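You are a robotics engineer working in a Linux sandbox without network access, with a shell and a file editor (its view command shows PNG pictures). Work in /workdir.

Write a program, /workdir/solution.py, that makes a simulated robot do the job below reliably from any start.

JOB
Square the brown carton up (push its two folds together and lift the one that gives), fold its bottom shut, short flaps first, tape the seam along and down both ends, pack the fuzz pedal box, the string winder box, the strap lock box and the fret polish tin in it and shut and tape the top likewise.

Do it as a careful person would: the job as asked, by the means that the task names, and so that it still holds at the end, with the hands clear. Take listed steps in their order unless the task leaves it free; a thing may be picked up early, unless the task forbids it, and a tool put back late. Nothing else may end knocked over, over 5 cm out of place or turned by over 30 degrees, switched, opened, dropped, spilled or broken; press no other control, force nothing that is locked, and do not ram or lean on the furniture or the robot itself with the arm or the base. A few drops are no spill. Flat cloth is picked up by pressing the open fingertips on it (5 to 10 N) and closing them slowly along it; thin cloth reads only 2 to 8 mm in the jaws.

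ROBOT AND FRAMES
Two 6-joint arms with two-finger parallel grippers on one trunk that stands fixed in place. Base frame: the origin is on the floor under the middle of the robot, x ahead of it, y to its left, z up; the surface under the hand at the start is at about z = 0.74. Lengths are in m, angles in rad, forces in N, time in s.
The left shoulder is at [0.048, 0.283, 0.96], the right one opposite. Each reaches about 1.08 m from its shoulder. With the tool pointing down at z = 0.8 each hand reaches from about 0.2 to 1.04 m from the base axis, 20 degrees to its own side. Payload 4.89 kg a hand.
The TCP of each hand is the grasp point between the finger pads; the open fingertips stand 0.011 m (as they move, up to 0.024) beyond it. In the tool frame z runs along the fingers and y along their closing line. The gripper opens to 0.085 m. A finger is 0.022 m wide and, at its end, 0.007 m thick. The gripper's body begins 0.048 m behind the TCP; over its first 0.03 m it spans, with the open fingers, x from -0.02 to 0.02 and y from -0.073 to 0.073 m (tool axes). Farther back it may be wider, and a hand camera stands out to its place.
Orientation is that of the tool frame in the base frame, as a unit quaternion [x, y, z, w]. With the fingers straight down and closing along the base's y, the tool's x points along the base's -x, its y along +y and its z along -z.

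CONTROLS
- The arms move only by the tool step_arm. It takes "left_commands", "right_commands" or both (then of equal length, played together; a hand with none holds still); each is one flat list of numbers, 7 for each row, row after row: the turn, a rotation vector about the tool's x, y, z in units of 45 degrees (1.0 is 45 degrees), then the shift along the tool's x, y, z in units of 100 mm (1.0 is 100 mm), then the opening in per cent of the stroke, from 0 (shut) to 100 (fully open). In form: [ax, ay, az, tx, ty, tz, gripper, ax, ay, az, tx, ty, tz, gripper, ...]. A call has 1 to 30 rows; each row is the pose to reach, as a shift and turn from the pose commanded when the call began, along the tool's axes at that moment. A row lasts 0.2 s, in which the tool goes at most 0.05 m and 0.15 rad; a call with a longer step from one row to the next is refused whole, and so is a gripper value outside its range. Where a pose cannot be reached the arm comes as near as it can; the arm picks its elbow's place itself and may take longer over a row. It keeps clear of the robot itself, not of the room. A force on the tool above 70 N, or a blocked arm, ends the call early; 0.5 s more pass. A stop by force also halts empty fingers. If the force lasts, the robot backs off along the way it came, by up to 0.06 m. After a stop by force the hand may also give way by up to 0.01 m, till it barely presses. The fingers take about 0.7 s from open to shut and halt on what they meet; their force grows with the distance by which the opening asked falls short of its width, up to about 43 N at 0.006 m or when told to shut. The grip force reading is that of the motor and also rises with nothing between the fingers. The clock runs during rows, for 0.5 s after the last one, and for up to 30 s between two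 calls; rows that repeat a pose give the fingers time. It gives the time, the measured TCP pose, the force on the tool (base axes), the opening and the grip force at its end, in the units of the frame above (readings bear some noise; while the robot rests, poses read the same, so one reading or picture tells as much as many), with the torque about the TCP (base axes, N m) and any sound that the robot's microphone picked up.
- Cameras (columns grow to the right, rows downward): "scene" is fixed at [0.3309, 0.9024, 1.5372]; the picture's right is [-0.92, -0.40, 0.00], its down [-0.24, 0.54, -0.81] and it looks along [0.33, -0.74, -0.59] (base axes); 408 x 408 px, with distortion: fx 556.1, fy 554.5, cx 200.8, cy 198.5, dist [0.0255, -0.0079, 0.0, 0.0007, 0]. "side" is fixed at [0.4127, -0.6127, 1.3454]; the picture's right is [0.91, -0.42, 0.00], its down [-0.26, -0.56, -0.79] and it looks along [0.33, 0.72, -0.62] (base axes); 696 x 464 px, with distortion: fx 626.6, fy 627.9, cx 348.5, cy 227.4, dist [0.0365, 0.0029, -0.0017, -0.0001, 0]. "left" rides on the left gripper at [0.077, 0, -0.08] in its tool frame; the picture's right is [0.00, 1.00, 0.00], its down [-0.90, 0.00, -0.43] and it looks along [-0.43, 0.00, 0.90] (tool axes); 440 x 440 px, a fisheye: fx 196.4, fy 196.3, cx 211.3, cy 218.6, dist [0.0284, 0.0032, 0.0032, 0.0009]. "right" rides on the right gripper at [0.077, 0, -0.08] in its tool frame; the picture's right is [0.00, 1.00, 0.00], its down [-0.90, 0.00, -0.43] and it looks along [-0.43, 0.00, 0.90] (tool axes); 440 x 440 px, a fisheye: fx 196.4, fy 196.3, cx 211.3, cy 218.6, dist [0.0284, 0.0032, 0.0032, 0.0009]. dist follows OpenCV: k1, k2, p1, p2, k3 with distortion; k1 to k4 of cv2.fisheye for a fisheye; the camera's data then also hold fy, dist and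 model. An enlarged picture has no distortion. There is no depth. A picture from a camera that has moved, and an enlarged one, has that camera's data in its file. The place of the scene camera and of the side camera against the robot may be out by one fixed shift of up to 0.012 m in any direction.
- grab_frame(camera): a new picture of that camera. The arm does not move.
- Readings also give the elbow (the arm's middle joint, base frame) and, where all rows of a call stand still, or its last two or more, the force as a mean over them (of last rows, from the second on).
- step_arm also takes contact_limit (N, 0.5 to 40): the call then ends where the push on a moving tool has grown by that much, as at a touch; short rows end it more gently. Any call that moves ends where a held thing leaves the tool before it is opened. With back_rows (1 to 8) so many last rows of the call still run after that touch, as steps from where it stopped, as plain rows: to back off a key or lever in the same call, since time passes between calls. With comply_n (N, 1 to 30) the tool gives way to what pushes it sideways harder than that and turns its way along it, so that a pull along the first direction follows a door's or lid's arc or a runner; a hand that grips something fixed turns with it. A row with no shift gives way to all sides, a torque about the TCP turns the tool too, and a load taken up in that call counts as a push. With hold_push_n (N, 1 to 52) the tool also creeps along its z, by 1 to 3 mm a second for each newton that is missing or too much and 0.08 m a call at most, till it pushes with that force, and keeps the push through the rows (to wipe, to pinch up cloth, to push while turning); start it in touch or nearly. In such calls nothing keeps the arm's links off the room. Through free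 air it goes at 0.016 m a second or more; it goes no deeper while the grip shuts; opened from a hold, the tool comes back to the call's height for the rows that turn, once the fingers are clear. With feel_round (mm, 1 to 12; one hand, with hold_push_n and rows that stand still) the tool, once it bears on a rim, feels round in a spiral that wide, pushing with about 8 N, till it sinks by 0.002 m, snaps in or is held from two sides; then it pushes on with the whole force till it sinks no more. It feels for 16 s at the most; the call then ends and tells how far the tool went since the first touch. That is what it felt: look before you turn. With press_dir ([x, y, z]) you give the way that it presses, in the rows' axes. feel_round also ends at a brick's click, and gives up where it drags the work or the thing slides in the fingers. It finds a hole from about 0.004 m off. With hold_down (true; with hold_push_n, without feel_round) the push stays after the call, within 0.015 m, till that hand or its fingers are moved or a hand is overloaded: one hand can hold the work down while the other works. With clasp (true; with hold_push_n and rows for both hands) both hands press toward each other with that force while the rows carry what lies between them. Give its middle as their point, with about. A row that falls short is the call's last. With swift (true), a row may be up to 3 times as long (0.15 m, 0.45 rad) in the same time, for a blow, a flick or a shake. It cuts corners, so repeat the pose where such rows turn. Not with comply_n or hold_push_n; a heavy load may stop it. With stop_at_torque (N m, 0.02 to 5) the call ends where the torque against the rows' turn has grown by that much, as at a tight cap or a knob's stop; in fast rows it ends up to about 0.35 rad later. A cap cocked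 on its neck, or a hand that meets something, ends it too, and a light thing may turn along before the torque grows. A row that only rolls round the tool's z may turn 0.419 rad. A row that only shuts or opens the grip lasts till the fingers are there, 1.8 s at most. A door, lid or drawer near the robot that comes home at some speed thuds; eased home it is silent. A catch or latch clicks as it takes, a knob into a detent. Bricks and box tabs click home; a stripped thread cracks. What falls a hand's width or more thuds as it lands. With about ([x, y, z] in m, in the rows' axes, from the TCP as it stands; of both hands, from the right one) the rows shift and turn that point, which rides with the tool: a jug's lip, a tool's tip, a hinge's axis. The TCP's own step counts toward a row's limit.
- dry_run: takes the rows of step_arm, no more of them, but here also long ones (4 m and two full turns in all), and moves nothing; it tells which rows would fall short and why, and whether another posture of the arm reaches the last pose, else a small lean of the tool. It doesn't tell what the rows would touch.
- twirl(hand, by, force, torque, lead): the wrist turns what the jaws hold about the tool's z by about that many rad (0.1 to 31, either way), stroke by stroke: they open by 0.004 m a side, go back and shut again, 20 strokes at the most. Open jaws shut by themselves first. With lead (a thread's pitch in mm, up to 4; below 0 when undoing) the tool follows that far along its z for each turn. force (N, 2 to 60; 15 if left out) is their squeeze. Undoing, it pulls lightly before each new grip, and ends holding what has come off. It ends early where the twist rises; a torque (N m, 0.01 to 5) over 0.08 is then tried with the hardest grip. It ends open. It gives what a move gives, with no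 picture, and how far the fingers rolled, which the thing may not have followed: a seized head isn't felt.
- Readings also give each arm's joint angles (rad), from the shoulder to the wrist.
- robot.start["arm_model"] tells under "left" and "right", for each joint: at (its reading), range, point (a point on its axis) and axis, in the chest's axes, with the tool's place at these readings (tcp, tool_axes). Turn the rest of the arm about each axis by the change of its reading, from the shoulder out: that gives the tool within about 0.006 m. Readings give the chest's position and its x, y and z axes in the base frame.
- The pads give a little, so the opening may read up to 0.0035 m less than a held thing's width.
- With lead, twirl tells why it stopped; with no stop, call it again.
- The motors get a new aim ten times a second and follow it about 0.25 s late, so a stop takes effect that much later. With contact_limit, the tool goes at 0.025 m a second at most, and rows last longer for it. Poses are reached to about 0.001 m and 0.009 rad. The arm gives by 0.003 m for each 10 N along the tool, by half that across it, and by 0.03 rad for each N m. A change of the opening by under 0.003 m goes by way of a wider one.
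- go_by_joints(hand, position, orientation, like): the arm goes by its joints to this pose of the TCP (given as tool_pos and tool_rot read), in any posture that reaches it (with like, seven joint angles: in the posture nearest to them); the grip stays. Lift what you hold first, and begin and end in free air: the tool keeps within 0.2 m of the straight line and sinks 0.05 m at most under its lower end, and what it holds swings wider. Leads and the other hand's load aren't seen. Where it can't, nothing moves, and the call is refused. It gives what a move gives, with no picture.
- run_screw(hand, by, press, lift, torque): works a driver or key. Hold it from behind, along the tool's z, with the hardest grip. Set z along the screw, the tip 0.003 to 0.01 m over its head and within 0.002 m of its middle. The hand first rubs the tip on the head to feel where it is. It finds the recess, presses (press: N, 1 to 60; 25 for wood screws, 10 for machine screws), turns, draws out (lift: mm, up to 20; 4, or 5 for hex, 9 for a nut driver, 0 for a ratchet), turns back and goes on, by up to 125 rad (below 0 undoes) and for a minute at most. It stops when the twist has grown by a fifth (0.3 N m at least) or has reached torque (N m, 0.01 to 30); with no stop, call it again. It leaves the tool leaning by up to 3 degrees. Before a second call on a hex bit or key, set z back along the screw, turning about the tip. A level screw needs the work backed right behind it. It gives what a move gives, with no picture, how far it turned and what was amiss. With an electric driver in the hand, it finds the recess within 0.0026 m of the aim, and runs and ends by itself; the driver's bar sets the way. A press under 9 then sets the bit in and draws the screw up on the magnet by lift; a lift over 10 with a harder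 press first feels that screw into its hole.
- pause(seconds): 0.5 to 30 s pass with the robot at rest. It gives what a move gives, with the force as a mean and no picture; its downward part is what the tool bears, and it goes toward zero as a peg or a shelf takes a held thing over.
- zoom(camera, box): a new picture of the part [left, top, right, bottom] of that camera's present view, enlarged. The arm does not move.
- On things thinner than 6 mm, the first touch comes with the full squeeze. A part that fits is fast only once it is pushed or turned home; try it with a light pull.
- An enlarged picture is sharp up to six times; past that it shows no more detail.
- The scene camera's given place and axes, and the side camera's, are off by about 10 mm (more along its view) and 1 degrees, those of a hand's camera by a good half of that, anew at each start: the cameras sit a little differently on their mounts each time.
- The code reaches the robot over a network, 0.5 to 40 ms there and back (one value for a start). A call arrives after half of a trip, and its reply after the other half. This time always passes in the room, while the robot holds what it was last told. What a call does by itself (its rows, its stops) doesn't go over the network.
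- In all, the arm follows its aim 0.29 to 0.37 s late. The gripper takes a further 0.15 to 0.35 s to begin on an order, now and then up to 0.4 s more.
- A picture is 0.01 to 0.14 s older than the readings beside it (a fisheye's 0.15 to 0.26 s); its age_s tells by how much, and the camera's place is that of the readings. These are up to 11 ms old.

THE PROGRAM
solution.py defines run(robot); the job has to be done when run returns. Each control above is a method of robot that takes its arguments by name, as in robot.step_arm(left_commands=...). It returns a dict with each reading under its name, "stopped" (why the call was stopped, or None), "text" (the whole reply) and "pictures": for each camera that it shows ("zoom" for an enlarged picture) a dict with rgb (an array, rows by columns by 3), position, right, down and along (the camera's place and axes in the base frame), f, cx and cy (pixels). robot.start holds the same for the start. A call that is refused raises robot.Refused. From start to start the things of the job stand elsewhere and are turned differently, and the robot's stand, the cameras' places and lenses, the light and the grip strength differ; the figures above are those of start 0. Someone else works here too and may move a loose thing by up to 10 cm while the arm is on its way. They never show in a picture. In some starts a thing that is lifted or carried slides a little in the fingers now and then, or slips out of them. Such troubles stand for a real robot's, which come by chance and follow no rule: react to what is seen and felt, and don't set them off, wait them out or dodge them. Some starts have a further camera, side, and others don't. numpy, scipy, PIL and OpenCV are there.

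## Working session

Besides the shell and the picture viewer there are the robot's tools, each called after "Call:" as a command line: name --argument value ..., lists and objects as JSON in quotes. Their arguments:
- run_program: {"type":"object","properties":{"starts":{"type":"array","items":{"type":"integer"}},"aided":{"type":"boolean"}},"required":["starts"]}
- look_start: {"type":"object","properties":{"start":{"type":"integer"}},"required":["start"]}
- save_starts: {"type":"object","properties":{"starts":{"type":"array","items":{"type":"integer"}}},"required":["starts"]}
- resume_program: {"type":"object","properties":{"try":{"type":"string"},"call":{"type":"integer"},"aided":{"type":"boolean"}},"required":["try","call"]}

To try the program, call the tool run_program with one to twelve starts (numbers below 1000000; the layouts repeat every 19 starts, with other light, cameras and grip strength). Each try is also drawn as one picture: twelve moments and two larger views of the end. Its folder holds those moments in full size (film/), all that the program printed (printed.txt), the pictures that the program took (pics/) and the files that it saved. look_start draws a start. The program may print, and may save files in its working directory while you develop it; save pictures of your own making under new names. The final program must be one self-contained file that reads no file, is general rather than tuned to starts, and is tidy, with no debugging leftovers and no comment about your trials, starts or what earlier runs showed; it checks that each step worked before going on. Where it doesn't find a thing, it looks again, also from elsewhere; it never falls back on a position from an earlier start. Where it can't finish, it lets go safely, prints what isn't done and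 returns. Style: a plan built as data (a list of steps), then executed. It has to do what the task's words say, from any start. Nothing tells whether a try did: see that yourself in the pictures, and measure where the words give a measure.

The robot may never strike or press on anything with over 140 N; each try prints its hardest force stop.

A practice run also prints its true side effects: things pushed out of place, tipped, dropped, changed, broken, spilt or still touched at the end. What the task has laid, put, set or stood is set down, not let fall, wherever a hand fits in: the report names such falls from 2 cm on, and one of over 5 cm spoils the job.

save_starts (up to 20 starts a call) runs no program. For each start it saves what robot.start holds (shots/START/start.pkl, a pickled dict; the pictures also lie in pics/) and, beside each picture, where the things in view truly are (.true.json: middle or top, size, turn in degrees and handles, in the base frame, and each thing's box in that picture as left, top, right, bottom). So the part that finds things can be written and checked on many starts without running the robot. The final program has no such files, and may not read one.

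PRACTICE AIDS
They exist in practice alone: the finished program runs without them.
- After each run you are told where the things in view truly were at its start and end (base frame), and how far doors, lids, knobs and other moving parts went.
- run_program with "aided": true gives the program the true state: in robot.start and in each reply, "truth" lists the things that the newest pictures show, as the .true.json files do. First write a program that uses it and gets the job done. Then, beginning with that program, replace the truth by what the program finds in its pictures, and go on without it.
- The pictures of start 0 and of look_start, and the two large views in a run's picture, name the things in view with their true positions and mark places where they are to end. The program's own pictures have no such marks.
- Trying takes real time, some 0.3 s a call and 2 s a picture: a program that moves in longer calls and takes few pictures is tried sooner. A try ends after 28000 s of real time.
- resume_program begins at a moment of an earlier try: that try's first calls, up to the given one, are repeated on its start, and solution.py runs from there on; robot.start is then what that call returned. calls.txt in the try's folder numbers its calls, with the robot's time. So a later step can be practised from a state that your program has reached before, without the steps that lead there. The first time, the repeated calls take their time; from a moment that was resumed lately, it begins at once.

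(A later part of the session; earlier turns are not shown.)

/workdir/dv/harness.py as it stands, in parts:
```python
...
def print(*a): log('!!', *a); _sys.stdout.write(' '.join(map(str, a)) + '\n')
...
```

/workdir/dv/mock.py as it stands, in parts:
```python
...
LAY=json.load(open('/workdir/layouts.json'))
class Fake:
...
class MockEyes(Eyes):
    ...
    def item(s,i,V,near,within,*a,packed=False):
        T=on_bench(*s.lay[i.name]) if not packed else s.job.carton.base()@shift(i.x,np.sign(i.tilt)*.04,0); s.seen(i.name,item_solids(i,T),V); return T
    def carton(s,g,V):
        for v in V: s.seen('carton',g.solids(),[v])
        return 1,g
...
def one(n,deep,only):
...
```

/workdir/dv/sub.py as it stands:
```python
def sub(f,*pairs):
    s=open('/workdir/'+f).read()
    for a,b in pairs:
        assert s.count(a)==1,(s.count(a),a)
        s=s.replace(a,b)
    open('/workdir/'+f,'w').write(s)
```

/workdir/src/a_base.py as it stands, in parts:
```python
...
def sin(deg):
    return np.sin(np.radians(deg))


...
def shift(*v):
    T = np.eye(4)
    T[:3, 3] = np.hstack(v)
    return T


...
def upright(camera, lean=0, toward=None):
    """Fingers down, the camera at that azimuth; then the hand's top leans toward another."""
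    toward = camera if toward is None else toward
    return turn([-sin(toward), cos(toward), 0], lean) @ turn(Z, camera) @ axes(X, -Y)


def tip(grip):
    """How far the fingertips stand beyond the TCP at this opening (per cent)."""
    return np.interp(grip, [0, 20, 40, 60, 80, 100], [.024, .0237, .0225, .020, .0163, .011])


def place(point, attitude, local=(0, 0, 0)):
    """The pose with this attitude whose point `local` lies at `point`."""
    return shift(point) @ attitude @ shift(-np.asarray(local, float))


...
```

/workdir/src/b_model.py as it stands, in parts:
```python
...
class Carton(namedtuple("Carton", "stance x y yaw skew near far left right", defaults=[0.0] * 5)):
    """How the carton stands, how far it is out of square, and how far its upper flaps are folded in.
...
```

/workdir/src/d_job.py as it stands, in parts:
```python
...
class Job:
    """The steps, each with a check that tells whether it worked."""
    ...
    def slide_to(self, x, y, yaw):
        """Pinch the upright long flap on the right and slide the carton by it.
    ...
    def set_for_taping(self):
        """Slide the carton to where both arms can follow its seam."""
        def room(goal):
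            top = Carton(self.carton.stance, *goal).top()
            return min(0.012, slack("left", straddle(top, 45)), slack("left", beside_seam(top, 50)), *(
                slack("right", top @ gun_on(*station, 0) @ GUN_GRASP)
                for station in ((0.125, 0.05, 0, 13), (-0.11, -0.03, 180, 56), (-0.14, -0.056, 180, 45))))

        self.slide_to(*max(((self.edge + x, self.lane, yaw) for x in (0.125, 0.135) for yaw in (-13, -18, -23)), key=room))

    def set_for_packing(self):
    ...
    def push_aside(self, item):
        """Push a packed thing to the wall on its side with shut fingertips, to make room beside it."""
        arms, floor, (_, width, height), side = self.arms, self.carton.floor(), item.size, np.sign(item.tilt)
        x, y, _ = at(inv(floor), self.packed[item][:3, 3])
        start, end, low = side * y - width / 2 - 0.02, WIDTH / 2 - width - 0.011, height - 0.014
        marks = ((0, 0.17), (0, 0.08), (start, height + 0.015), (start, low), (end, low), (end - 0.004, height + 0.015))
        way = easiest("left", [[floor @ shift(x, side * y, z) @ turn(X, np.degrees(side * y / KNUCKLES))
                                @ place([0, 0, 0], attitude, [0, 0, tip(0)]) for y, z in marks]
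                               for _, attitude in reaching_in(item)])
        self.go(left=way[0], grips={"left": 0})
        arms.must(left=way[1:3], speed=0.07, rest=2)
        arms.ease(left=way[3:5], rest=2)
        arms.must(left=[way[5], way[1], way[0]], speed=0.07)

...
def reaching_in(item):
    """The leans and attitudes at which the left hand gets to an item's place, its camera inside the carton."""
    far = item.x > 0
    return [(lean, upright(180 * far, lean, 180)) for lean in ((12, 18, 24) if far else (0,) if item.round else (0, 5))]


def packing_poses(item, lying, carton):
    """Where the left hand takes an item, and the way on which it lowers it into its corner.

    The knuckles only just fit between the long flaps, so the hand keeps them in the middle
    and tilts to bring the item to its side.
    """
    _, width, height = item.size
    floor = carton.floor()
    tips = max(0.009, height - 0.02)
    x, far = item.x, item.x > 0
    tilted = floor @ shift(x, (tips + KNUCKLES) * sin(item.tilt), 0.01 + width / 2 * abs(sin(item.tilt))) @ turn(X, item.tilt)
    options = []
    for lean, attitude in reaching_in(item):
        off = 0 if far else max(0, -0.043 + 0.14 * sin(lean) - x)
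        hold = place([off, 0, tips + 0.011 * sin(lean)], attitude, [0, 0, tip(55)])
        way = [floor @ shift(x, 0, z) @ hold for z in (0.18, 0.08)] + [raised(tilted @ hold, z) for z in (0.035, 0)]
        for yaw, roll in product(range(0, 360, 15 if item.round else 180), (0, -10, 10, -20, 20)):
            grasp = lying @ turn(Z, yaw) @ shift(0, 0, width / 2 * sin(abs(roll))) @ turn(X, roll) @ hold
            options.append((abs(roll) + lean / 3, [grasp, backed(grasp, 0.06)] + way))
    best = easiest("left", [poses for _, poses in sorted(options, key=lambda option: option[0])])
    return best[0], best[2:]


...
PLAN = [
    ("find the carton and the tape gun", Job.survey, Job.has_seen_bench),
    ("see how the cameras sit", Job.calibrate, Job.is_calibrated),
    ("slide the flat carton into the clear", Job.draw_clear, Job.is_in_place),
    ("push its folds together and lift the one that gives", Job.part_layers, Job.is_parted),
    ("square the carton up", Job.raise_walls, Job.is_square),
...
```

```bash
cd /workdir; time python3 dv/mock.py 1,4,10,13,17,18 D 4,6,11,15,20,21,22,27 2>&1 | tail -60; cat > /tmp/p.py <<'E'
import sys; sys.argv=['x']
exec(open('/workdir/dv/mock.py').read().split("if __name__")[0])
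_s=Job.fold_long
import itertools
for d in ((.02,-.012,-6),(-.02,.01,5),(.02,.01,5)):
    def fl(job,d=d):
        _s(job); c=job.carton; job.carton=c._replace(x=c.x+d[0],y=c.y+d[1],yaw=c.yaw+d[2])
    for k,e in enumerate(PLAN):
        if e[1].__name__ in('fold_long','fl'): PLAN[k]=(e[0],fl,*e[2:])
    print(d)
    for n in (2,4,7,10,12,13,15,17,18): one(n,'',[11,28])
E
python3 /tmp/p.py
```

```text
 1 20 pack the strap 455l:pad/green+4 459l:link/C10+2 459l:pad/C9+4 459l:plug/C1+4 461l:link/C10+2 461l:pad/C9+4 461l:plug/C1+4 461l:link/C9+2 462l:link/C9+2 462l:link/C10+2 462l:pad/C9+4 462l:plug/C1+4 463l:link/C9-1 463l:link/C10+0 463l:pad/C9+1 463
 1 21 make room besi 499l:plug/C1+0 500l:plug/C1+0 501l:plug/C1+0
 1 22 pack the fret  459l:link/C7+2 459l:plug/C1+4 461l:link/C7+1 461l:plug/C1+4 461l:link/C6+4 462l:link/C7+1 462l:link/C6+3 462l:plug/C1+4 463l:link/C6+0 463l:link/C7+1 463l:link/C10+4 463l:plug/C1+4 471l:link/C6+0 471l:link/C7+0 471l:link/C10+4 471
 1 27 take the tape  324r:link/handle+1
 4 20 pack the strap 459l:link/C10+2 459l:pad/C9+4 461l:link/C10+2 461l:pad/C9+4 461l:link/C9+2 462l:link/C9+2 462l:link/C10+2 462l:pad/C9+4 462l:plug/C1+4 463l:link/C9-1 463l:link/C10+0 463l:pad/C9+1 471l:link/C9-1 471l:link/C10-1 471l:pad/C9+1 473l:
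 4 21 make room besi 499l:plug/C1+0 500l:plug/C1+0 501l:plug/C1+0
 4 22 pack the fret  459l:link/C7+2 461l:link/C7+1 461l:link/C6+4 462l:link/C7+1 462l:link/C6+3 463l:link/C6+0 463l:link/C7+1 463l:link/C10+4 471l:link/C6+0 471l:link/C7+0 471l:link/C10+4 473l:link/C10+2 473l:link/C7+2
 4 27 take the tape  324r:link/handle+1
10 20 pack the strap 454l:pad/bits+4 455l:pad/green+4 459l:link/C10+2 459l:pad/C9+4 459l:plug/C1+4 461l:link/C10+2 461l:pad/C9+4 461l:plug/C1+4 461l:link/C9+2 462l:link/C9+2 462l:link/C10+2 462l:pad/C9+4 462l:plug/C1+4 463l:link/C9-1 463l:link/C10+0 4
10 21 make room besi 499l:plug/C1+0 500l:plug/C1+0 501l:plug/C1+0
10 22 pack the fret  459l:link/C7+2 459l:plug/C1+4 461l:link/C7+1 461l:plug/C1+4 461l:link/C6+4 462l:link/C7+1 462l:link/C6+3 462l:plug/C1+4 463l:link/C6+0 463l:link/C7+1 463l:link/C10+4 463l:plug/C1+4 471l:link/C6+0 471l:link/C7+0 471l:link/C10+4 471
10 27 take the tape  324r:link/handle+1
   only partly in view strap lock box 0.875
13 20 pack the strap 454l:pad/bits+5 455l:pad/green+4 459l:link/C10+2 459l:pad/C9+4 459l:plug/C1+4 461l:link/C10+2 461l:pad/C9+4 461l:plug/C1+4 461l:link/C9+2 462l:link/C9+2 462l:link/C10+2 462l:pad/C9+4 462l:plug/C1+4 463l:link/C9-1 463l:link/C10+0 4
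13 21 make room besi 499l:plug/C1+0 500l:plug/C1+0 501l:plug/C1+0
13 22 pack the fret  455l:pad/green+6 459l:link/C7+2 459l:plug/C1+4 461l:link/C7+1 461l:plug/C1+4 461l:link/C6+4 462l:link/C7+1 462l:link/C6+3 462l:plug/C1+4 463l:link/C6+0 463l:link/C7+1 463l:link/C10+4 463l:plug/C1+4 471l:link/C6+0 471l:link/C7+0 47
13 27 take the tape  324r:link/handle+1
17 20 pack the strap 455l:pad/green+4 459l:link/C10+2 459l:pad/C9+4 459l:plug/C1+4 461l:link/C10+2 461l:pad/C9+4 461l:plug/C1+4 461l:link/C9+2 462l:link/C9+2 462l:link/C10+2 462l:pad/C9+4 462l:plug/C1+4 463l:link/C9-1 463l:link/C10+0 463l:pad/C9+1 463
17 21 make room besi 499l:plug/C1+0 500l:plug/C1+0 501l:plug/C1+0
17 22 pack the fret  459l:link/C7+2 461l:link/C7+1 461l:link/C6+4 462l:link/C7+1 462l:link/C6+3 463l:link/C6+0 463l:link/C7+1 463l:link/C10+4 471l:link/C6+0 471l:link/C7+0 471l:link/C10+4 473l:link/C10+2 473l:link/C7+2
17 27 take the tape  324r:link/handle+1
18 20 pack the strap 455l:pad/green+4 459l:link/C10+2 459l:pad/C9+4 459l:plug/C1+4 461l:link/C10+2 461l:pad/C9+4 461l:plug/C1+4 461l:link/C9+2 462l:link/C9+2 462l:link/C10+2 462l:pad/C9+4 462l:plug/C1+4 463l:link/C9-1 463l:link/C10+0 463l:pad/C9+1 463
18 21 make room besi 499l:plug/C1+0 500l:plug/C1+0 501l:plug/C1+0
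18 22 pack the fret  459l:link/C7+2 459l:plug/C1+4 461l:link/C7+1 461l:plug/C1+4 461l:link/C6+4 462l:link/C7+1 462l:link/C6+3 462l:plug/C1+4 463l:link/C6+0 463l:link/C7+1 463l:link/C10+4 463l:plug/C1+4 471l:link/C6+0 471l:link/C7+0 471l:link/C10+4 471
18 27 take the tape  324r:link/handle+1
calls 286 pics 66 time 980.4000000000003
(0.02, -0.012, -6)
   only partly in view strap lock box 0.875
17 11 tape the botto 388l:reach+1 389l:reach+1 390l:reach+2 404l:reach+3
17 28 tape the top   388l:reach-16 389l:reach-16 390l:reach-16 404l:reach-14 64l:reach-3
(-0.02, 0.01, 5)
 4 11 tape the botto 347r:j3+4
10 11 tape the botto 347r:j3+2 400r:j3+4
10 28 tape the top   393r:j3+0 347r:j3+0 400r:j3+1 403r:j3-0
12 11 tape the botto 347r:j3+4
12 28 tape the top   393r:j3+1 347r:j3+2 400r:j3+3 403r:j3+2
   only partly in view strap lock box 0.875
15 11 tape the botto 347r:j3+2 400r:j3+4
15 28 tape the top   393r:j3+0 347r:j3+0 400r:j3+1 403r:j3-0
(0.02, 0.01, 5)
13 11 tape the botto 371r:reach-4
   only partly in view strap lock box 0.875
real	1m37.830s
user	1m37.781s
sys	0m0.184s
```

```bash
cd /workdir; cat > /tmp/e.py <<'E'
exec(open('/workdir/dv/sub.py').read())
sub('src/d_job.py',
('''    """The leans and attitudes at which the left hand gets to an item's place, its camera inside the carton."""
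    far = item.x > 0
    return [(lean, upright(180 * far, lean, 180)) for lean in ((12, 18, 24) if far else (0,) if item.round else (0, 5))]
''','''    """Ways for the left hand to get to an item's place, its camera toward the carton's middle.

    Each is a lean, the attitude, and how far beyond the item's middle the fingers keep so as to clear the near flap.
    """
    if item.x > 0:
        return [(lean, upright(180, lean), 0) for lean in (12, 18, 24)]
    return [(lean, upright(0, lean, 180), max(0, -0.043 + 0.14 * sin(lean) - item.x)) for lean in (0, 5)[:2 - item.round]]
'''),
('''    for lean, attitude in reaching_in(item):
        off = 0 if far else max(0, -0.043 + 0.14 * sin(lean) - x)
''','''    for lean, attitude, off in reaching_in(item):
'''),
('''    x, far = item.x, item.x > 0
    tilted = floor @ shift(x, (tips''','''    tilted = floor @ shift(item.x, (tips'''),
('''way = [floor @ shift(x, 0, z) @ hold''','''way = [floor @ shift(item.x, 0, z) @ hold'''),
('''@ place([0, 0, 0], attitude, [0, 0, tip(0)]) for y, z in marks]
                               for _, attitude in reaching_in(item)])''','''@ place([off, 0, 0], attitude, [0, 0, tip(0)]) for y, z in marks]
                               for _, attitude, off in reaching_in(item)])'''),
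('''        self.slide_to(*max(((self.edge + x, self.lane, yaw) for x in (0.125, 0.135) for yaw in (-13, -18, -23)), key=room))
''','''        goals = product((0, 0.025), (0.125, 0.135, 0.145), (-13, -18, -23))
        self.slide_to(*max(((self.edge + x, self.lane + y, yaw) for y, x, yaw in goals), key=room))
'''))
E
python3 /tmp/e.py; cat > /tmp/p.py <<'E'
import sys; sys.argv=['x']
exec(open('/workdir/dv/mock.py').read().split("if __name__")[0])
for n in range(19):
    r=Fake(n); job=Job(r); L=LAY[n]; dx,dy=L['off']; job.edge=.6+dx; job.lane=L.get('G',[0,-.41+dy])[1]+.333; o=[]
    for st in('flaps','bottom'):
        job.carton=Carton(st,.7,0,0); job.slide_to=lambda x,y,yaw:o.append((round(x-job.edge,3),round(y-job.lane,3),yaw)); job.set_for_taping()
    print(n,L['off'],round(job.lane,3),o)
E
python3 /tmp/p.py; python3 dv/mock.py 4,17 D 21; ./mk
```

```text
0 [0, 0] -0.065 [(0.125, 0.0, -13), (0.125, 0.0, -13)]
1 [0.1, -0.05] -0.127 [(0.125, 0.0, -13), (0.125, 0.0, -13)]
2 [0, -0.15] -0.249 [(0.125, 0.0, -23), (0.135, 0.0, -23)]
3 [0, -0.05] -0.115 [(0.125, 0.0, -13), (0.125, 0.0, -13)]
4 [-0.05, -0.05] -0.134 [(0.125, 0.0, -13), (0.125, 0.0, -18)]
5 [0, -0.05] -0.123 [(0.125, 0.0, -13), (0.125, 0.0, -13)]
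6 [0.05, -0.1] -0.177 [(0.125, 0.0, -13), (0.125, 0.0, -13)]
7 [-0.05, 0] -0.066 [(0.125, 0.0, -13), (0.125, 0.0, -13)]
8 [0, -0.15] -0.238 [(0.125, 0.0, -23), (0.125, 0.0, -23)]
9 [0, -0.1] -0.158 [(0.125, 0.0, -13), (0.125, 0.0, -13)]
10 [-0.05, -0.15] -0.227 [(0.145, 0.0, -23), (0.135, 0.025, -23)]
11 [0, -0.1] -0.169 [(0.125, 0.0, -13), (0.125, 0.0, -13)]
12 [0, -0.2] -0.277 [(0.145, 0.0, -23), (0.135, 0.025, -23)]
13 [0.1, -0.1] -0.223 [(0.125, 0.0, -13), (0.125, 0.0, -13)]
14 [0.1, -0.05] -0.13 [(0.125, 0.0, -13), (0.125, 0.0, -13)]
15 [-0.05, -0.15] -0.215 [(0.135, 0.0, -23), (0.125, 0.025, -23)]
16 [0, -0.1] -0.177 [(0.125, 0.0, -13), (0.125, 0.0, -18)]
17 [0.05, -0.2] -0.302 [(0.125, 0.0, -18), (0.125, 0.0, -23)]
18 [0.05, 0] -0.077 [(0.125, 0.0, -13), (0.125, 0.0, -13)]
calls 288 pics 66 time 995.4000000000003
```

```bash
cd /workdir; python3 dv/mock.py 10,12 D 6,7,8,9,11,13,23,24,25,26,28
```

```text
calls 287 pics 66 time 983.9000000000004
```

Call:
run_program --starts '[1,10,17,13,12,2,8,16]' --aided true

```text
start 1: the program ran to its end; ended at 1130 s after 377 calls; force stops 0; side effects: none; picture: runs/051_start1/film.png
truly, at the start (base frame, m): brown carton middle [0.863, -0.08, 0.742], turned -90.0 degrees; fuzz pedal box middle [0.797, 0.112, 0.761], turned -80.0 degrees; brown carton inside top [0.818, -0.08, 0.813], turned -90.0 degrees; string winder box middle [0.946, 0.247, 0.755], turned -16.0 degrees; strap lock box middle [0.838, 0.244, 0.753], turned -99.0 degrees; fret polish tin middle [0.924, 0.17, 0.755], turned -105.0 degrees; bridge saddle middle [0.64, 0.305, 0.749], turned -90.0 degrees; bridge saddle middle [0.64, 0.36, 0.749], turned -90.0 degrees; bass knob middle [0.696, 0.305, 0.749], turned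 -90.0 degrees; bridge thumb nut middle [0.696, 0.36, 0.75], turned -90.0 degrees; bridge saddle middle [0.64, 0.415, 0.749], turned -90.0 degrees; bridge thumb nut middle [0.696, 0.415, 0.75], turned -90.0 degrees; bass knob middle [0.752, 0.36, 0.749], turned -90.0 degrees; bridge saddle middle [0.64, 0.47, 0.749], turned -90.0 degrees; bass knob middle [0.752, 0.415, 0.749], turned -90.0 degrees; bridge thumb nut middle [0.696, 0.47, 0.75], turned -90.0 degrees
truly, at the end (base frame, m): brown carton middle [0.82, -0.18, 0.792], turned 168.0 degrees; fuzz pedal box middle [0.877, -0.075, 0.768], turned -12.0 degrees; brown carton inside top [0.835, -0.11, 0.748], turned 168.0 degrees; string winder box middle [0.865, -0.148, 0.762], turned -12.0 degrees; strap lock box middle [0.766, -0.143, 0.76], turned 168.0 degrees; fret polish tin middle [0.794, -0.076, 0.762], turned -131.0 degrees; brown carton front top flap middle [0.827, -0.145, 0.843], turned to 90.2 degrees (shut 90.0, open 0.0); brown carton back top flap middle [0.837, -0.073, 0.843], turned to 90.3 degrees (shut 90.0, open 0.0); brown carton right top flap middle [0.768, -0.094, 0.839], turned to 89.9 degrees (shut 90.0, open 0.0); brown carton left top flap middle [0.897, -0.124, 0.839], turned to 89.9 degrees (shut 90.0, open 0.0); brown carton back wall middle [0.844, -0.038, 0.792], turned to 92.4 degrees (shut 90.0, open 0.0); brown carton right wall middle [0.732, -0.088, 0.792], turned to 87.6 degrees (shut 90.0, open 0.0); brown carton left wall middle [0.932, -0.13, 0.792], turned to 87.6 degrees (shut 90.0, open 0.0); brown carton front bottom flap middle [0.827, -0.145, 0.742], turned to 90.0 degrees (shut 90.0, open 0.0); brown carton back bottom flap middle [0.837, -0.073, 0.742], turned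 to 90.0 degrees (shut 90.0, open 0.0); red tape gun middle [0.907, -0.422, 0.769], turned 6.0 degrees
truly, parts that move: brown carton back bottom flap turns from 90 (shut) to 0 (open) degrees: 0 at the start, -1.5 to 90.4 on the way, 90 at the end; brown carton right bottom flap turns from 90 (shut) to 0 (open) degrees: -0 at the start, -0.1 to 113.7 on the way, 89.7 at the end; brown carton right wall turns from 90 (shut) to 0 (open) degrees: 2 at the start, 2 to 134.4 on the way, 87.6 at the end; brown carton left wall turns from 90 (shut) to 0 (open) degrees: 2 at the start, 2 to 134.4 on the way, 87.6 at the end; brown carton back wall turns from 90 (shut) to 0 (open) degrees: 178 at the start, 45.6 to 178 on the way, 92.4 at the end; brown carton right top flap turns from 90 (shut) to 0 (open) degrees: -0 at the start, -0.2 to 117.9 on the way, 89.9 at the end; brown carton left top flap turns from 90 (shut) to 0 (open) degrees: 0 at the start, -0.7 to 115.5 on the way, 89.9 at the end; brown carton left bottom flap turns from 90 (shut) to 0 (open) degrees: 0 at the start, 0 to 115.4 on the way, 89.7 at the end
The carton is packed, shut and taped.

start 10: the program ran to its end; ended at 1100 s after 364 calls; force stops 0; side effects: none; picture: runs/051_start10/film.png
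truly, at the start (base frame, m): brown carton middle [0.713, -0.18, 0.742], turned -90.0 degrees; fuzz pedal box middle [0.65, -0.01, 0.761], turned 0.0 degrees; brown carton inside top [0.668, -0.18, 0.813], turned -90.0 degrees; string winder box middle [0.79, -0.01, 0.755], turned 0.0 degrees; strap lock box middle [0.639, 0.146, 0.753], turned -157.0 degrees; fret polish tin middle [0.819, 0.099, 0.755], turned 24.0 degrees; brown carton back bottom flap middle [0.627, -0.32, 0.751], turned to 0.0 degrees (shut 90.0, open 0.0); brown carton right bottom flap middle [0.631, -0.35, 0.744], turned to -0.0 degrees (shut 90.0, open 0.0); brown carton front bottom flap middle [0.627, -0.18, 0.742], turned to 0.0 degrees (shut 90.0, open 0.0); brown carton back wall middle [0.713, -0.32, 0.751], turned to 178.0 degrees (shut 90.0, open 0.0); brown carton left bottom flap middle [0.631, -0.15, 0.748], turned to 0.0 degrees (shut 90.0, open 0.0); brown carton right wall middle [0.713, -0.35, 0.744], turned to 2.0 degrees (shut 90.0, open 0.0); bass knob middle [0.546, 0.205, 0.749], turned -90.0 degrees; brown carton left wall middle [0.713, -0.15, 0.748], turned to 2.0 degrees (shut 90.0, open 0.0); bridge saddle middle [0.49, 0.205, 0.749], turned -90.0 degrees; bass knob middle [0.602, 0.26, 0.749], turned -90.0 degrees
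truly, at the end (base frame, m): brown carton middle [0.651, -0.26, 0.792], turned 158.0 degrees; fuzz pedal box middle [0.727, -0.168, 0.768], turned -22.0 degrees; brown carton inside top [0.678, -0.194, 0.748], turned 158.0 degrees; string winder box middle [0.703, -0.239, 0.762], turned -22.0 degrees; strap lock box middle [0.606, -0.213, 0.76], turned 155.0 degrees; fret polish tin middle [0.645, -0.155, 0.762], turned 3.0 degrees; brown carton back top flap middle [0.687, -0.159, 0.843], turned to 90.3 degrees (shut 90.0, open 0.0); brown carton front top flap middle [0.665, -0.228, 0.843], turned to 90.2 degrees (shut 90.0, open 0.0); brown carton right top flap middle [0.615, -0.167, 0.839], turned to 89.9 degrees (shut 90.0, open 0.0); brown carton left top flap middle [0.737, -0.22, 0.839], turned to 89.9 degrees (shut 90.0, open 0.0); brown carton back wall middle [0.701, -0.126, 0.792], turned to 92.2 degrees (shut 90.0, open 0.0); brown carton right wall middle [0.582, -0.154, 0.792], turned to 87.8 degrees (shut 90.0, open 0.0); brown carton left wall middle [0.77, -0.232, 0.792], turned to 87.8 degrees (shut 90.0, open 0.0); brown carton back bottom flap middle [0.687, -0.159, 0.742], turned to 90.0 degrees (shut 90.0, open 0.0); brown carton front bottom flap middle [0.665, -0.228, 0.742], turned to 90.0 degrees (shut 90.0, open 0.0); brown carton left bottom flap middle [0.737, -0.22, 0.745], turned to 89.7 degrees (shut 90.0, open 0.0)
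truly, parts that move: brown carton back bottom flap turns from 90 (shut) to 0 (open) degrees: 0 at the start, -1.4 to 90.3 on the way, 90 at the end; brown carton right bottom flap turns from 90 (shut) to 0 (open) degrees: -0 at the start, -0 to 113.8 on the way, 89.7 at the end; brown carton front bottom flap turns from 90 (shut) to 0 (open) degrees: 0 at the start, -0.2 to 90.4 on the way, 90 at the end; brown carton back wall turns from 90 (shut) to 0 (open) degrees: 178 at the start, 45.8 to 178 on the way, 92.2 at the end; brown carton left bottom flap turns from 90 (shut) to 0 (open) degrees: 0 at the start, 0 to 114.5 on the way, 89.7 at the end; brown carton right wall turns from 90 (shut) to 0 (open) degrees: 2 at the start, 2 to 134.2 on the way, 87.8 at the end; brown carton left wall turns from 90 (shut) to 0 (open) degrees: 2 at the start, 2 to 134.2 on the way, 87.8 at the end; brown carton back top flap turns from 90 (shut) to 0 (open) degrees: 0 at the start, -1.9 to 90.4 on the way, 90.3 at the end
The carton is packed, shut and taped.

start 17: the program ran to its end; ended at 1068 s after 364 calls; force stops 0; side effects: none; picture: runs/051_start17/film.png
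truly, at the start (base frame, m): brown carton middle [0.739, -0.225, 0.742], turned -78.0 degrees; fuzz pedal box middle [0.72, -0.042, 0.761], turned -2.0 degrees; brown carton inside top [0.695, -0.234, 0.813], turned -78.0 degrees; string winder box middle [0.906, -0.007, 0.755], turned 18.0 degrees; strap lock box middle [0.702, 0.081, 0.753], turned 113.0 degrees; fret polish tin middle [0.799, 0.04, 0.755], turned -32.0 degrees; bridge saddle middle [0.59, 0.155, 0.749], turned -90.0 degrees; bridge saddle middle [0.59, 0.21, 0.749], turned -90.0 degrees; bass knob middle [0.646, 0.155, 0.749], turned -90.0 degrees; bridge thumb nut middle [0.646, 0.21, 0.75], turned -90.0 degrees; bridge saddle middle [0.59, 0.265, 0.749], turned -90.0 degrees; brown carton back bottom flap middle [0.684, -0.38, 0.751], turned to 0.0 degrees (shut 90.0, open 0.0); bridge thumb nut middle [0.646, 0.265, 0.75], turned -90.0 degrees; bass knob middle [0.702, 0.21, 0.749], turned -90.0 degrees; brown carton right bottom flap middle [0.694, -0.408, 0.744], turned to -0.0 degrees (shut 90.0, open 0.0); bridge saddle middle [0.59, 0.32, 0.749], turned -90.0 degrees
truly, at the end (base frame, m): brown carton middle [0.728, -0.375, 0.792], turned 160.0 degrees; fuzz pedal box middle [0.803, -0.281, 0.768], turned -20.0 degrees; brown carton inside top [0.753, -0.307, 0.748], turned 160.0 degrees; string winder box middle [0.782, -0.351, 0.762], turned -19.0 degrees; strap lock box middle [0.684, -0.332, 0.76], turned 159.0 degrees; fret polish tin middle [0.718, -0.269, 0.762], turned -74.0 degrees; brown carton front top flap middle [0.737, -0.348, 0.865], turned to 51.7 degrees (shut 90.0, open 0.0); brown carton back top flap middle [0.768, -0.266, 0.865], turned to 51.7 degrees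 (shut 90.0, open 0.0); brown carton right top flap middle [0.691, -0.284, 0.841], turned to 86.9 degrees (shut 90.0, open 0.0); brown carton left top flap middle [0.815, -0.33, 0.841], turned to 86.9 degrees (shut 90.0, open 0.0); brown carton back wall middle [0.778, -0.24, 0.792], turned to 90.1 degrees (shut 90.0, open 0.0); brown carton right wall middle [0.657, -0.272, 0.792], turned to 89.9 degrees (shut 90.0, open 0.0); brown carton left wall middle [0.848, -0.343, 0.792], turned to 89.9 degrees (shut 90.0, open 0.0); brown carton front bottom flap middle [0.74, -0.341, 0.742], turned to 90.0 degrees (shut 90.0, open 0.0); brown carton back bottom flap middle [0.765, -0.273, 0.742], turned to 90.0 degrees (shut 90.0, open 0.0); brown carton right bottom flap middle [0.691, -0.284, 0.745], turned to 89.7 degrees (shut 90.0, open 0.0)
truly, parts that move: brown carton back bottom flap turns from 90 (shut) to 0 (open) degrees: 0 at the start, -1.4 to 90.3 on the way, 90 at the end; brown carton right bottom flap turns from 90 (shut) to 0 (open) degrees: -0 at the start, -0 to 113.5 on the way, 89.7 at the end; brown carton front bottom flap turns from 90 (shut) to 0 (open) degrees: 0 at the start, 0 to 90.4 on the way, 90 at the end; brown carton left bottom flap turns from 90 (shut) to 0 (open) degrees: 0 at the start, 0 to 115.1 on the way, 89.7 at the end; brown carton left top flap turns from 90 (shut) to 0 (open) degrees: 0 at the start, -0.1 to 116.5 on the way, 86.9 at the end; brown carton left wall turns from 90 (shut) to 0 (open) degrees: 2 at the start, 2 to 134.2 on the way, 89.9 at the end; brown carton right wall turns from 90 (shut) to 0 (open) degrees: 2 at the start, 2 to 134.2 on the way, 89.9 at the end; brown carton back wall turns from 90 (shut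) to 0 (open) degrees: 178 at the start, 45.8 to 178 on the way, 90.1 at the end
tape the top: what the right hand held slipped out
Stopped at 'tape the top': the tape gun is not to be seen.
Not done: tape the top; put the tape gun back after the top.

start 13: the program ran to its end; ended at 1130 s after 368 calls; force stops 0; side effects: none; picture: runs/051_start13/film.png
truly, at the start (base frame, m): brown carton middle [0.809, -0.157, 0.742], turned -81.0 degrees; fuzz pedal box middle [0.832, 0.07, 0.761], turned 17.0 degrees; brown carton inside top [0.765, -0.164, 0.813], turned -81.0 degrees; string winder box middle [0.984, 0.09, 0.755], turned 150.0 degrees; strap lock box middle [0.761, 0.194, 0.753], turned -20.0 degrees; fret polish tin middle [0.879, 0.17, 0.755], turned -38.0 degrees; bass knob middle [0.696, 0.255, 0.749], turned -90.0 degrees; bridge saddle middle [0.64, 0.255, 0.749], turned -90.0 degrees; bridge thumb nut middle [0.696, 0.31, 0.75], turned -90.0 degrees; bridge saddle middle [0.64, 0.31, 0.749], turned -90.0 degrees; bass knob middle [0.752, 0.31, 0.749], turned -90.0 degrees; bridge thumb nut middle [0.696, 0.365, 0.75], turned -90.0 degrees; bridge saddle middle [0.64, 0.365, 0.749], turned -90.0 degrees; bass knob middle [0.752, 0.365, 0.749], turned -90.0 degrees; bridge thumb nut middle [0.696, 0.42, 0.75], turned -90.0 degrees; bridge saddle middle [0.64, 0.42, 0.749], turned -90.0 degrees
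truly, at the end (base frame, m): brown carton middle [0.821, -0.302, 0.792], turned 170.0 degrees; fuzz pedal box middle [0.879, -0.196, 0.768], turned -10.0 degrees; brown carton inside top [0.833, -0.231, 0.748], turned 170.0 degrees; string winder box middle [0.869, -0.268, 0.762], turned 171.0 degrees; strap lock box middle [0.772, -0.268, 0.76], turned -10.0 degrees; fret polish tin middle [0.793, -0.201, 0.762], turned -56.0 degrees; brown carton front top flap middle [0.827, -0.267, 0.843], turned to 90.2 degrees (shut 90.0, open 0.0); brown carton back top flap middle [0.839, -0.195, 0.843], turned to 90.3 degrees (shut 90.0, open 0.0); brown carton right top flap middle [0.768, -0.22, 0.839], turned to 90.0 degrees (shut 90.0, open 0.0); brown carton left top flap middle [0.899, -0.242, 0.839], turned to 90.0 degrees (shut 90.0, open 0.0); brown carton back wall middle [0.845, -0.16, 0.792], turned to 90.2 degrees (shut 90.0, open 0.0); brown carton right wall middle [0.733, -0.214, 0.792], turned to 89.8 degrees (shut 90.0, open 0.0); brown carton left wall middle [0.934, -0.248, 0.792], turned to 89.8 degrees (shut 90.0, open 0.0); brown carton front bottom flap middle [0.827, -0.267, 0.742], turned to 90.0 degrees (shut 90.0, open 0.0); brown carton back bottom flap middle [0.839, -0.195, 0.742], turned to 90.0 degrees (shut 90.0, open 0.0); red tape gun middle [0.938, -0.518, 0.769], turned 11.0 degrees
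truly, parts that move: brown carton back bottom flap turns from 90 (shut) to 0 (open) degrees: 0 at the start, -1.5 to 90.4 on the way, 90 at the end; brown carton right bottom flap turns from 90 (shut) to 0 (open) degrees: -0 at the start, -0.1 to 113 on the way, 89.7 at the end; brown carton back wall turns from 90 (shut) to 0 (open) degrees: 178 at the start, 48.1 to 178 on the way, 90.2 at the end; brown carton front bottom flap turns from 90 (shut) to 0 (open) degrees: 0 at the start, -0.6 to 90.3 on the way, 90 at the end; brown carton left bottom flap turns from 90 (shut) to 0 (open) degrees: 0 at the start, 0 to 114.8 on the way, 89.7 at the end; brown carton left top flap turns from 90 (shut) to 0 (open) degrees: 0 at the start, -0.3 to 117 on the way, 90 at the end; brown carton left wall turns from 90 (shut) to 0 (open) degrees: 2 at the start, 2 to 131.9 on the way, 89.8 at the end; brown carton right wall turns from 90 (shut) to 0 (open) degrees: 2 at the start, 2 to 131.9 on the way, 89.8 at the end
The carton is packed, shut and taped.

start 12: the program ran to its end; ended at 1054 s after 362 calls; force stops 0; side effects: none; picture: runs/051_start12/film.png
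truly, at the start (base frame, m): brown carton middle [0.718, -0.23, 0.742], turned -88.0 degrees; fuzz pedal box middle [0.789, -0.062, 0.761], turned -15.0 degrees; brown carton inside top [0.673, -0.232, 0.813], turned -88.0 degrees; string winder box middle [0.827, 0.069, 0.755], turned 63.0 degrees; strap lock box middle [0.674, 0.029, 0.753], turned -132.0 degrees; fret polish tin middle [0.947, 0.005, 0.755], turned 91.0 degrees; brown carton back bottom flap middle [0.638, -0.373, 0.751], turned to 0.0 degrees (shut 90.0, open 0.0); brown carton right bottom flap middle [0.643, -0.403, 0.744], turned to -0.0 degrees (shut 90.0, open 0.0); brown carton back wall middle [0.724, -0.37, 0.751], turned to 178.0 degrees (shut 90.0, open 0.0); brown carton right wall middle [0.725, -0.4, 0.744], turned to 2.0 degrees (shut 90.0, open 0.0); brown carton back top flap middle [0.81, -0.366, 0.751], turned to 0.0 degrees (shut 90.0, open 0.0); brown carton right top flap middle [0.808, -0.396, 0.744], turned to -0.0 degrees (shut 90.0, open 0.0); bridge saddle middle [0.54, 0.155, 0.749], turned -90.0 degrees; bass knob middle [0.596, 0.155, 0.749], turned -90.0 degrees; brown carton front bottom flap middle [0.632, -0.234, 0.742], turned to 0.0 degrees (shut 90.0, open 0.0); bridge saddle middle [0.54, 0.21, 0.749], turned -90.0 degrees
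truly, at the end (base frame, m): brown carton middle [0.674, -0.297, 0.792], turned -178.0 degrees; fuzz pedal box middle [0.707, -0.181, 0.768], turned 2.0 degrees; brown carton inside top [0.671, -0.225, 0.748], turned -178.0 degrees; string winder box middle [0.713, -0.254, 0.762], turned 3.0 degrees; strap lock box middle [0.617, -0.273, 0.76], turned -180.0 degrees; fret polish tin middle [1.012, -0.046, 0.755], turned 68.0 degrees; brown carton front top flap middle [0.674, -0.297, 0.879], turned to 0.1 degrees (shut 90.0, open 0.0); brown carton back top flap middle [0.667, -0.153, 0.879], turned to -0.9 degrees (shut 90.0, open 0.0); brown carton right top flap middle [0.569, -0.229, 0.875], turned to 0.0 degrees (shut 90.0, open 0.0); brown carton left top flap middle [0.772, -0.221, 0.875], turned to 0.0 degrees (shut 90.0, open 0.0); brown carton back wall middle [0.667, -0.153, 0.792], turned to 90.4 degrees (shut 90.0, open 0.0); brown carton right wall middle [0.569, -0.229, 0.792], turned to 89.6 degrees (shut 90.0, open 0.0); brown carton left wall middle [0.772, -0.221, 0.792], turned to 89.6 degrees (shut 90.0, open 0.0); brown carton front bottom flap middle [0.672, -0.261, 0.742], turned to 90.0 degrees (shut 90.0, open 0.0); brown carton back bottom flap middle [0.668, -0.189, 0.742], turned to 90.0 degrees (shut 90.0, open 0.0); brown carton right bottom flap middle [0.604, -0.228, 0.745], turned to 89.7 degrees (shut 90.0, open 0.0)
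truly, parts that move: brown carton back bottom flap turns from 90 (shut) to 0 (open) degrees: 0 at the start, -1.4 to 90.4 on the way, 90 at the end; brown carton right bottom flap turns from 90 (shut) to 0 (open) degrees: -0 at the start, -0 to 113.3 on the way, 89.7 at the end; brown carton back wall turns from 90 (shut) to 0 (open) degrees: 178 at the start, 47.9 to 178 on the way, 90.4 at the end; brown carton right wall turns from 90 (shut) to 0 (open) degrees: 2 at the start, 2 to 132.1 on the way, 89.6 at the end; brown carton back top flap turns from 90 (shut) to 0 (open) degrees: 0 at the start, -0.9 to 3.4 on the way, -0.9 at the end; brown carton right top flap turns from 90 (shut) to 0 (open) degrees: -0 at the start, -0 to -0 on the way, 0 at the end; brown carton front bottom flap turns from 90 (shut) to 0 (open) degrees: 0 at the start, -0.2 to 90.3 on the way, 90 at the end; brown carton left wall turns from 90 (shut) to 0 (open) degrees: 2 at the start, 2 to 132.1 on the way, 89.6 at the end
pack the fret polish tin: the left hand did not get hold
pack the fret polish tin: the left hand did not get hold
pack the fret polish tin: the left hand did not get hold
Stopped at 'pack the fret polish tin': it did not work in three goes.
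Not done: pack the fret polish tin; turn the carton for taping its top; fold the far short flap of the top; fold the near short flap of the top; fold the long flaps of the top; take the tape gun for the top; tape the top; put the tape gun back after the top.

start 2: the program ran to its end; ended at 919 s after 317 calls; force stops 0; side effects: none; picture: runs/051_start2/film.png
truly, at the start (base frame, m): fuzz pedal box middle [0.881, 0.141, 0.761], turned 153.0 degrees; brown carton inside top [0.712, -0.162, 0.813], turned -85.0 degrees; string winder box middle [0.838, 0.02, 0.755], turned -78.0 degrees; strap lock box middle [0.697, 0.025, 0.753], turned -117.0 degrees; fret polish tin middle [0.957, 0.039, 0.755], turned 63.0 degrees; brown carton back bottom flap middle [0.682, -0.305, 0.751], turned to 0.0 degrees (shut 90.0, open 0.0); brown carton right bottom flap middle [0.689, -0.334, 0.744], turned to -0.0 degrees (shut 90.0, open 0.0); brown carton back wall middle [0.768, -0.297, 0.751], turned to 178.0 degrees (shut 90.0, open 0.0); brown carton right wall middle [0.771, -0.327, 0.744], turned to 2.0 degrees (shut 90.0, open 0.0); brown carton front bottom flap middle [0.67, -0.165, 0.742], turned to 0.0 degrees (shut 90.0, open 0.0); bass knob middle [0.596, 0.205, 0.749], turned -90.0 degrees; bridge saddle middle [0.54, 0.205, 0.749], turned -90.0 degrees; brown carton left bottom flap middle [0.671, -0.135, 0.748], turned to 0.0 degrees (shut 90.0, open 0.0); bridge thumb nut middle [0.596, 0.26, 0.75], turned -90.0 degrees; brown carton back top flap middle [0.854, -0.29, 0.751], turned to 0.0 degrees (shut 90.0, open 0.0); bridge saddle middle [0.54, 0.26, 0.749], turned -90.0 degrees
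truly, at the end (base frame, m): brown carton middle [0.672, -0.238, 0.792], turned -178.0 degrees; fuzz pedal box middle [0.708, -0.123, 0.768], turned -178.0 degrees; brown carton inside top [0.669, -0.167, 0.748], turned -178.0 degrees; string winder box middle [0.71, -0.197, 0.762], turned 2.0 degrees; strap lock box middle [0.617, -0.214, 0.76], turned 180.0 degrees; fret polish tin middle [0.992, -0.004, 0.755], turned 27.0 degrees; brown carton back top flap middle [0.667, -0.094, 0.879], turned to -1.4 degrees (shut 90.0, open 0.0); brown carton front top flap middle [0.672, -0.238, 0.879], turned to 0.2 degrees (shut 90.0, open 0.0); brown carton right top flap middle [0.568, -0.17, 0.875], turned to 0.1 degrees (shut 90.0, open 0.0); brown carton left top flap middle [0.771, -0.163, 0.875], turned to 0.0 degrees (shut 90.0, open 0.0); brown carton back wall middle [0.667, -0.095, 0.792], turned to 90.1 degrees (shut 90.0, open 0.0); brown carton right wall middle [0.567, -0.17, 0.792], turned to 89.9 degrees (shut 90.0, open 0.0); brown carton left wall middle [0.771, -0.163, 0.792], turned to 89.9 degrees (shut 90.0, open 0.0); brown carton front bottom flap middle [0.671, -0.203, 0.742], turned to 90.0 degrees (shut 90.0, open 0.0); brown carton back bottom flap middle [0.668, -0.131, 0.742], turned to 90.0 degrees (shut 90.0, open 0.0); brown carton right bottom flap middle [0.603, -0.169, 0.745], turned to 89.7 degrees (shut 90.0, open 0.0)
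truly, parts that move: brown carton back bottom flap turns from 90 (shut) to 0 (open) degrees: 0 at the start, -1.4 to 90.4 on the way, 90 at the end; brown carton right bottom flap turns from 90 (shut) to 0 (open) degrees: -0 at the start, -0 to 113.1 on the way, 89.7 at the end; brown carton back wall turns from 90 (shut) to 0 (open) degrees: 178 at the start, 47.8 to 178 on the way, 90.1 at the end; brown carton right wall turns from 90 (shut) to 0 (open) degrees: 2 at the start, 2 to 132.2 on the way, 89.9 at the end; brown carton front bottom flap turns from 90 (shut) to 0 (open) degrees: 0 at the start, -1.4 to 90.4 on the way, 90 at the end; brown carton left bottom flap turns from 90 (shut) to 0 (open) degrees: 0 at the start, 0 to 114.5 on the way, 89.7 at the end; brown carton back top flap turns from 90 (shut) to 0 (open) degrees: 0 at the start, -1.4 to 2.5 on the way, -1.4 at the end; brown carton left wall turns from 90 (shut) to 0 (open) degrees: 2 at the start, 2 to 132.2 on the way, 89.9 at the end
pack the fret polish tin: the left hand did not get hold
pack the fret polish tin: the left hand did not get hold
pack the fret polish tin: the left hand did not get hold
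Stopped at 'pack the fret polish tin': it did not work in three goes.
Not done: pack the fret polish tin; turn the carton for taping its top; fold the far short flap of the top; fold the near short flap of the top; fold the long flaps of the top; take the tape gun for the top; tape the top; put the tape gun back after the top.

start 8: the program ran to its end; ended at 1083 s after 363 calls; force stops 0; side effects: none; picture: runs/051_start8/film.png
truly, at the start (base frame, m): fuzz pedal box middle [0.66, -0.024, 0.761], turned -156.0 degrees; brown carton inside top [0.719, -0.202, 0.813], turned -99.0 degrees; string winder box middle [0.801, 0.067, 0.755], turned -163.0 degrees; strap lock box middle [0.703, 0.12, 0.753], turned -81.0 degrees; fret polish tin middle [0.914, 0.081, 0.755], turned 33.0 degrees; bridge saddle middle [0.54, 0.205, 0.749], turned -90.0 degrees; bridge saddle middle [0.54, 0.26, 0.749], turned -90.0 degrees; bass knob middle [0.596, 0.205, 0.749], turned -90.0 degrees; bridge thumb nut middle [0.596, 0.26, 0.75], turned -90.0 degrees; bridge saddle middle [0.54, 0.315, 0.749], turned -90.0 degrees; brown carton back bottom flap middle [0.656, -0.333, 0.751], turned to 0.0 degrees (shut 90.0, open 0.0); bridge thumb nut middle [0.596, 0.315, 0.75], turned -90.0 degrees; brown carton right bottom flap middle [0.655, -0.364, 0.744], turned to -0.0 degrees (shut 90.0, open 0.0); bass knob middle [0.652, 0.26, 0.749], turned -90.0 degrees; brown carton back wall middle [0.741, -0.347, 0.751], turned to 178.0 degrees (shut 90.0, open 0.0); brown carton right wall middle [0.737, -0.377, 0.744], turned to 2.0 degrees (shut 90.0, open 0.0)
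truly, at the end (base frame, m): brown carton middle [0.703, -0.305, 0.792], turned 158.0 degrees; fuzz pedal box middle [0.779, -0.212, 0.768], turned 158.0 degrees; brown carton inside top [0.73, -0.238, 0.748], turned 158.0 degrees; string winder box middle [0.754, -0.282, 0.762], turned 159.0 degrees; strap lock box middle [0.659, -0.259, 0.76], turned -22.0 degrees; fret polish tin middle [0.695, -0.196, 0.762], turned 6.0 degrees; brown carton front top flap middle [0.717, -0.272, 0.843], turned to 90.2 degrees (shut 90.0, open 0.0); brown carton back top flap middle [0.739, -0.203, 0.843], turned to 90.3 degrees (shut 90.0, open 0.0); brown carton right top flap middle [0.667, -0.211, 0.839], turned to 90.0 degrees (shut 90.0, open 0.0); brown carton left top flap middle [0.788, -0.263, 0.839], turned to 90.0 degrees (shut 90.0, open 0.0); brown carton back wall middle [0.752, -0.17, 0.792], turned to 92.4 degrees (shut 90.0, open 0.0); brown carton right wall middle [0.634, -0.198, 0.792], turned to 87.6 degrees (shut 90.0, open 0.0); brown carton left wall middle [0.822, -0.276, 0.792], turned to 87.6 degrees (shut 90.0, open 0.0); brown carton front bottom flap middle [0.717, -0.272, 0.742], turned to 90.0 degrees (shut 90.0, open 0.0); brown carton back bottom flap middle [0.739, -0.203, 0.742], turned to 90.0 degrees (shut 90.0, open 0.0); brown carton left bottom flap middle [0.788, -0.263, 0.745], turned to 89.7 degrees (shut 90.0, open 0.0)
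truly, parts that move: brown carton back bottom flap turns from 90 (shut) to 0 (open) degrees: 0 at the start, -1.4 to 90.4 on the way, 90 at the end; brown carton right bottom flap turns from 90 (shut) to 0 (open) degrees: -0 at the start, -0.1 to 113.7 on the way, 89.7 at the end; brown carton back wall turns from 90 (shut) to 0 (open) degrees: 178 at the start, 47.2 to 178 on the way, 92.4 at the end; brown carton right wall turns from 90 (shut) to 0 (open) degrees: 2 at the start, 2 to 132.8 on the way, 87.6 at the end; brown carton front bottom flap turns from 90 (shut) to 0 (open) degrees: 0 at the start, 0 to 90.3 on the way, 90 at the end; brown carton left wall turns from 90 (shut) to 0 (open) degrees: 2 at the start, 2 to 132.8 on the way, 87.6 at the end; brown carton left bottom flap turns from 90 (shut) to 0 (open) degrees: 0 at the start, 0 to 114.4 on the way, 89.7 at the end; brown carton right top flap turns from 90 (shut) to 0 (open) degrees: -0 at the start, -0 to 116.8 on the way, 90 at the end
The carton is packed, shut and taped.

start 16: the program ran to its end; ended at 1101 s after 363 calls; force stops 0; side effects: none; picture: runs/051_start16/film.png
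truly, at the start (base frame, m): fuzz pedal box middle [0.744, 0.035, 0.761], turned -176.0 degrees; brown carton inside top [0.697, -0.121, 0.813], turned -99.0 degrees; string winder box middle [0.919, 0.121, 0.755], turned 58.0 degrees; strap lock box middle [0.684, 0.117, 0.753], turned 19.0 degrees; fret polish tin middle [0.796, 0.14, 0.755], turned -176.0 degrees; brown carton back bottom flap middle [0.635, -0.253, 0.751], turned to 0.0 degrees (shut 90.0, open 0.0); brown carton right bottom flap middle [0.634, -0.283, 0.744], turned to -0.0 degrees (shut 90.0, open 0.0); brown carton back wall middle [0.72, -0.266, 0.751], turned to 178.0 degrees (shut 90.0, open 0.0); brown carton right wall middle [0.715, -0.296, 0.744], turned to 2.0 degrees (shut 90.0, open 0.0); bass knob middle [0.652, 0.31, 0.749], turned -90.0 degrees; brown carton front bottom flap middle [0.656, -0.115, 0.742], turned to 0.0 degrees (shut 90.0, open 0.0); bass knob middle [0.652, 0.365, 0.749], turned -90.0 degrees; bridge thumb nut middle [0.596, 0.31, 0.75], turned -90.0 degrees; bass knob middle [0.596, 0.255, 0.749], turned -90.0 degrees; thumb rest middle [0.76, 0.335, 0.749], turned 0.0 degrees; bridge thumb nut middle [0.596, 0.365, 0.75], turned -90.0 degrees
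truly, at the end (base frame, m): brown carton middle [0.698, -0.284, 0.792], turned 157.0 degrees; fuzz pedal box middle [0.776, -0.192, 0.768], turned 157.0 degrees; brown carton inside top [0.726, -0.218, 0.748], turned 157.0 degrees; string winder box middle [0.75, -0.261, 0.762], turned -22.0 degrees; strap lock box middle [0.654, -0.236, 0.76], turned -26.0 degrees; fret polish tin middle [0.69, -0.176, 0.762], turned 150.0 degrees; brown carton front top flap middle [0.712, -0.251, 0.843], turned to 90.2 degrees (shut 90.0, open 0.0); brown carton back top flap middle [0.735, -0.182, 0.843], turned to 90.3 degrees (shut 90.0, open 0.0); brown carton right top flap middle [0.663, -0.189, 0.839], turned to 89.9 degrees (shut 90.0, open 0.0); brown carton left top flap middle [0.784, -0.243, 0.839], turned to 89.9 degrees (shut 90.0, open 0.0); brown carton back wall middle [0.749, -0.149, 0.792], turned to 92.5 degrees (shut 90.0, open 0.0); brown carton right wall middle [0.63, -0.177, 0.792], turned to 87.5 degrees (shut 90.0, open 0.0); brown carton left wall middle [0.817, -0.256, 0.792], turned to 87.5 degrees (shut 90.0, open 0.0); red tape gun middle [0.779, -0.523, 0.769], turned 3.0 degrees; brown carton front bottom flap middle [0.712, -0.251, 0.742], turned to 90.0 degrees (shut 90.0, open 0.0); brown carton right bottom flap middle [0.663, -0.189, 0.745], turned to 89.7 degrees (shut 90.0, open 0.0)
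truly, parts that move: brown carton back bottom flap turns from 90 (shut) to 0 (open) degrees: 0 at the start, -1.4 to 90.4 on the way, 90 at the end; brown carton right bottom flap turns from 90 (shut) to 0 (open) degrees: -0 at the start, -0.1 to 113 on the way, 89.7 at the end; brown carton back wall turns from 90 (shut) to 0 (open) degrees: 178 at the start, 48.2 to 178 on the way, 92.5 at the end; brown carton right wall turns from 90 (shut) to 0 (open) degrees: 2 at the start, 2 to 131.8 on the way, 87.5 at the end; brown carton front bottom flap turns from 90 (shut) to 0 (open) degrees: 0 at the start, -0.3 to 90.4 on the way, 90 at the end; brown carton back top flap turns from 90 (shut) to 0 (open) degrees: 0 at the start, -0.8 to 90.4 on the way, 90.3 at the end; brown carton right top flap turns from 90 (shut) to 0 (open) degrees: -0 at the start, -0 to 118.6 on the way, 89.9 at the end; brown carton left wall turns from 90 (shut) to 0 (open) degrees: 2 at the start, 2 to 131.8 on the way, 87.5 at the end
The carton is packed, shut and taped.
```

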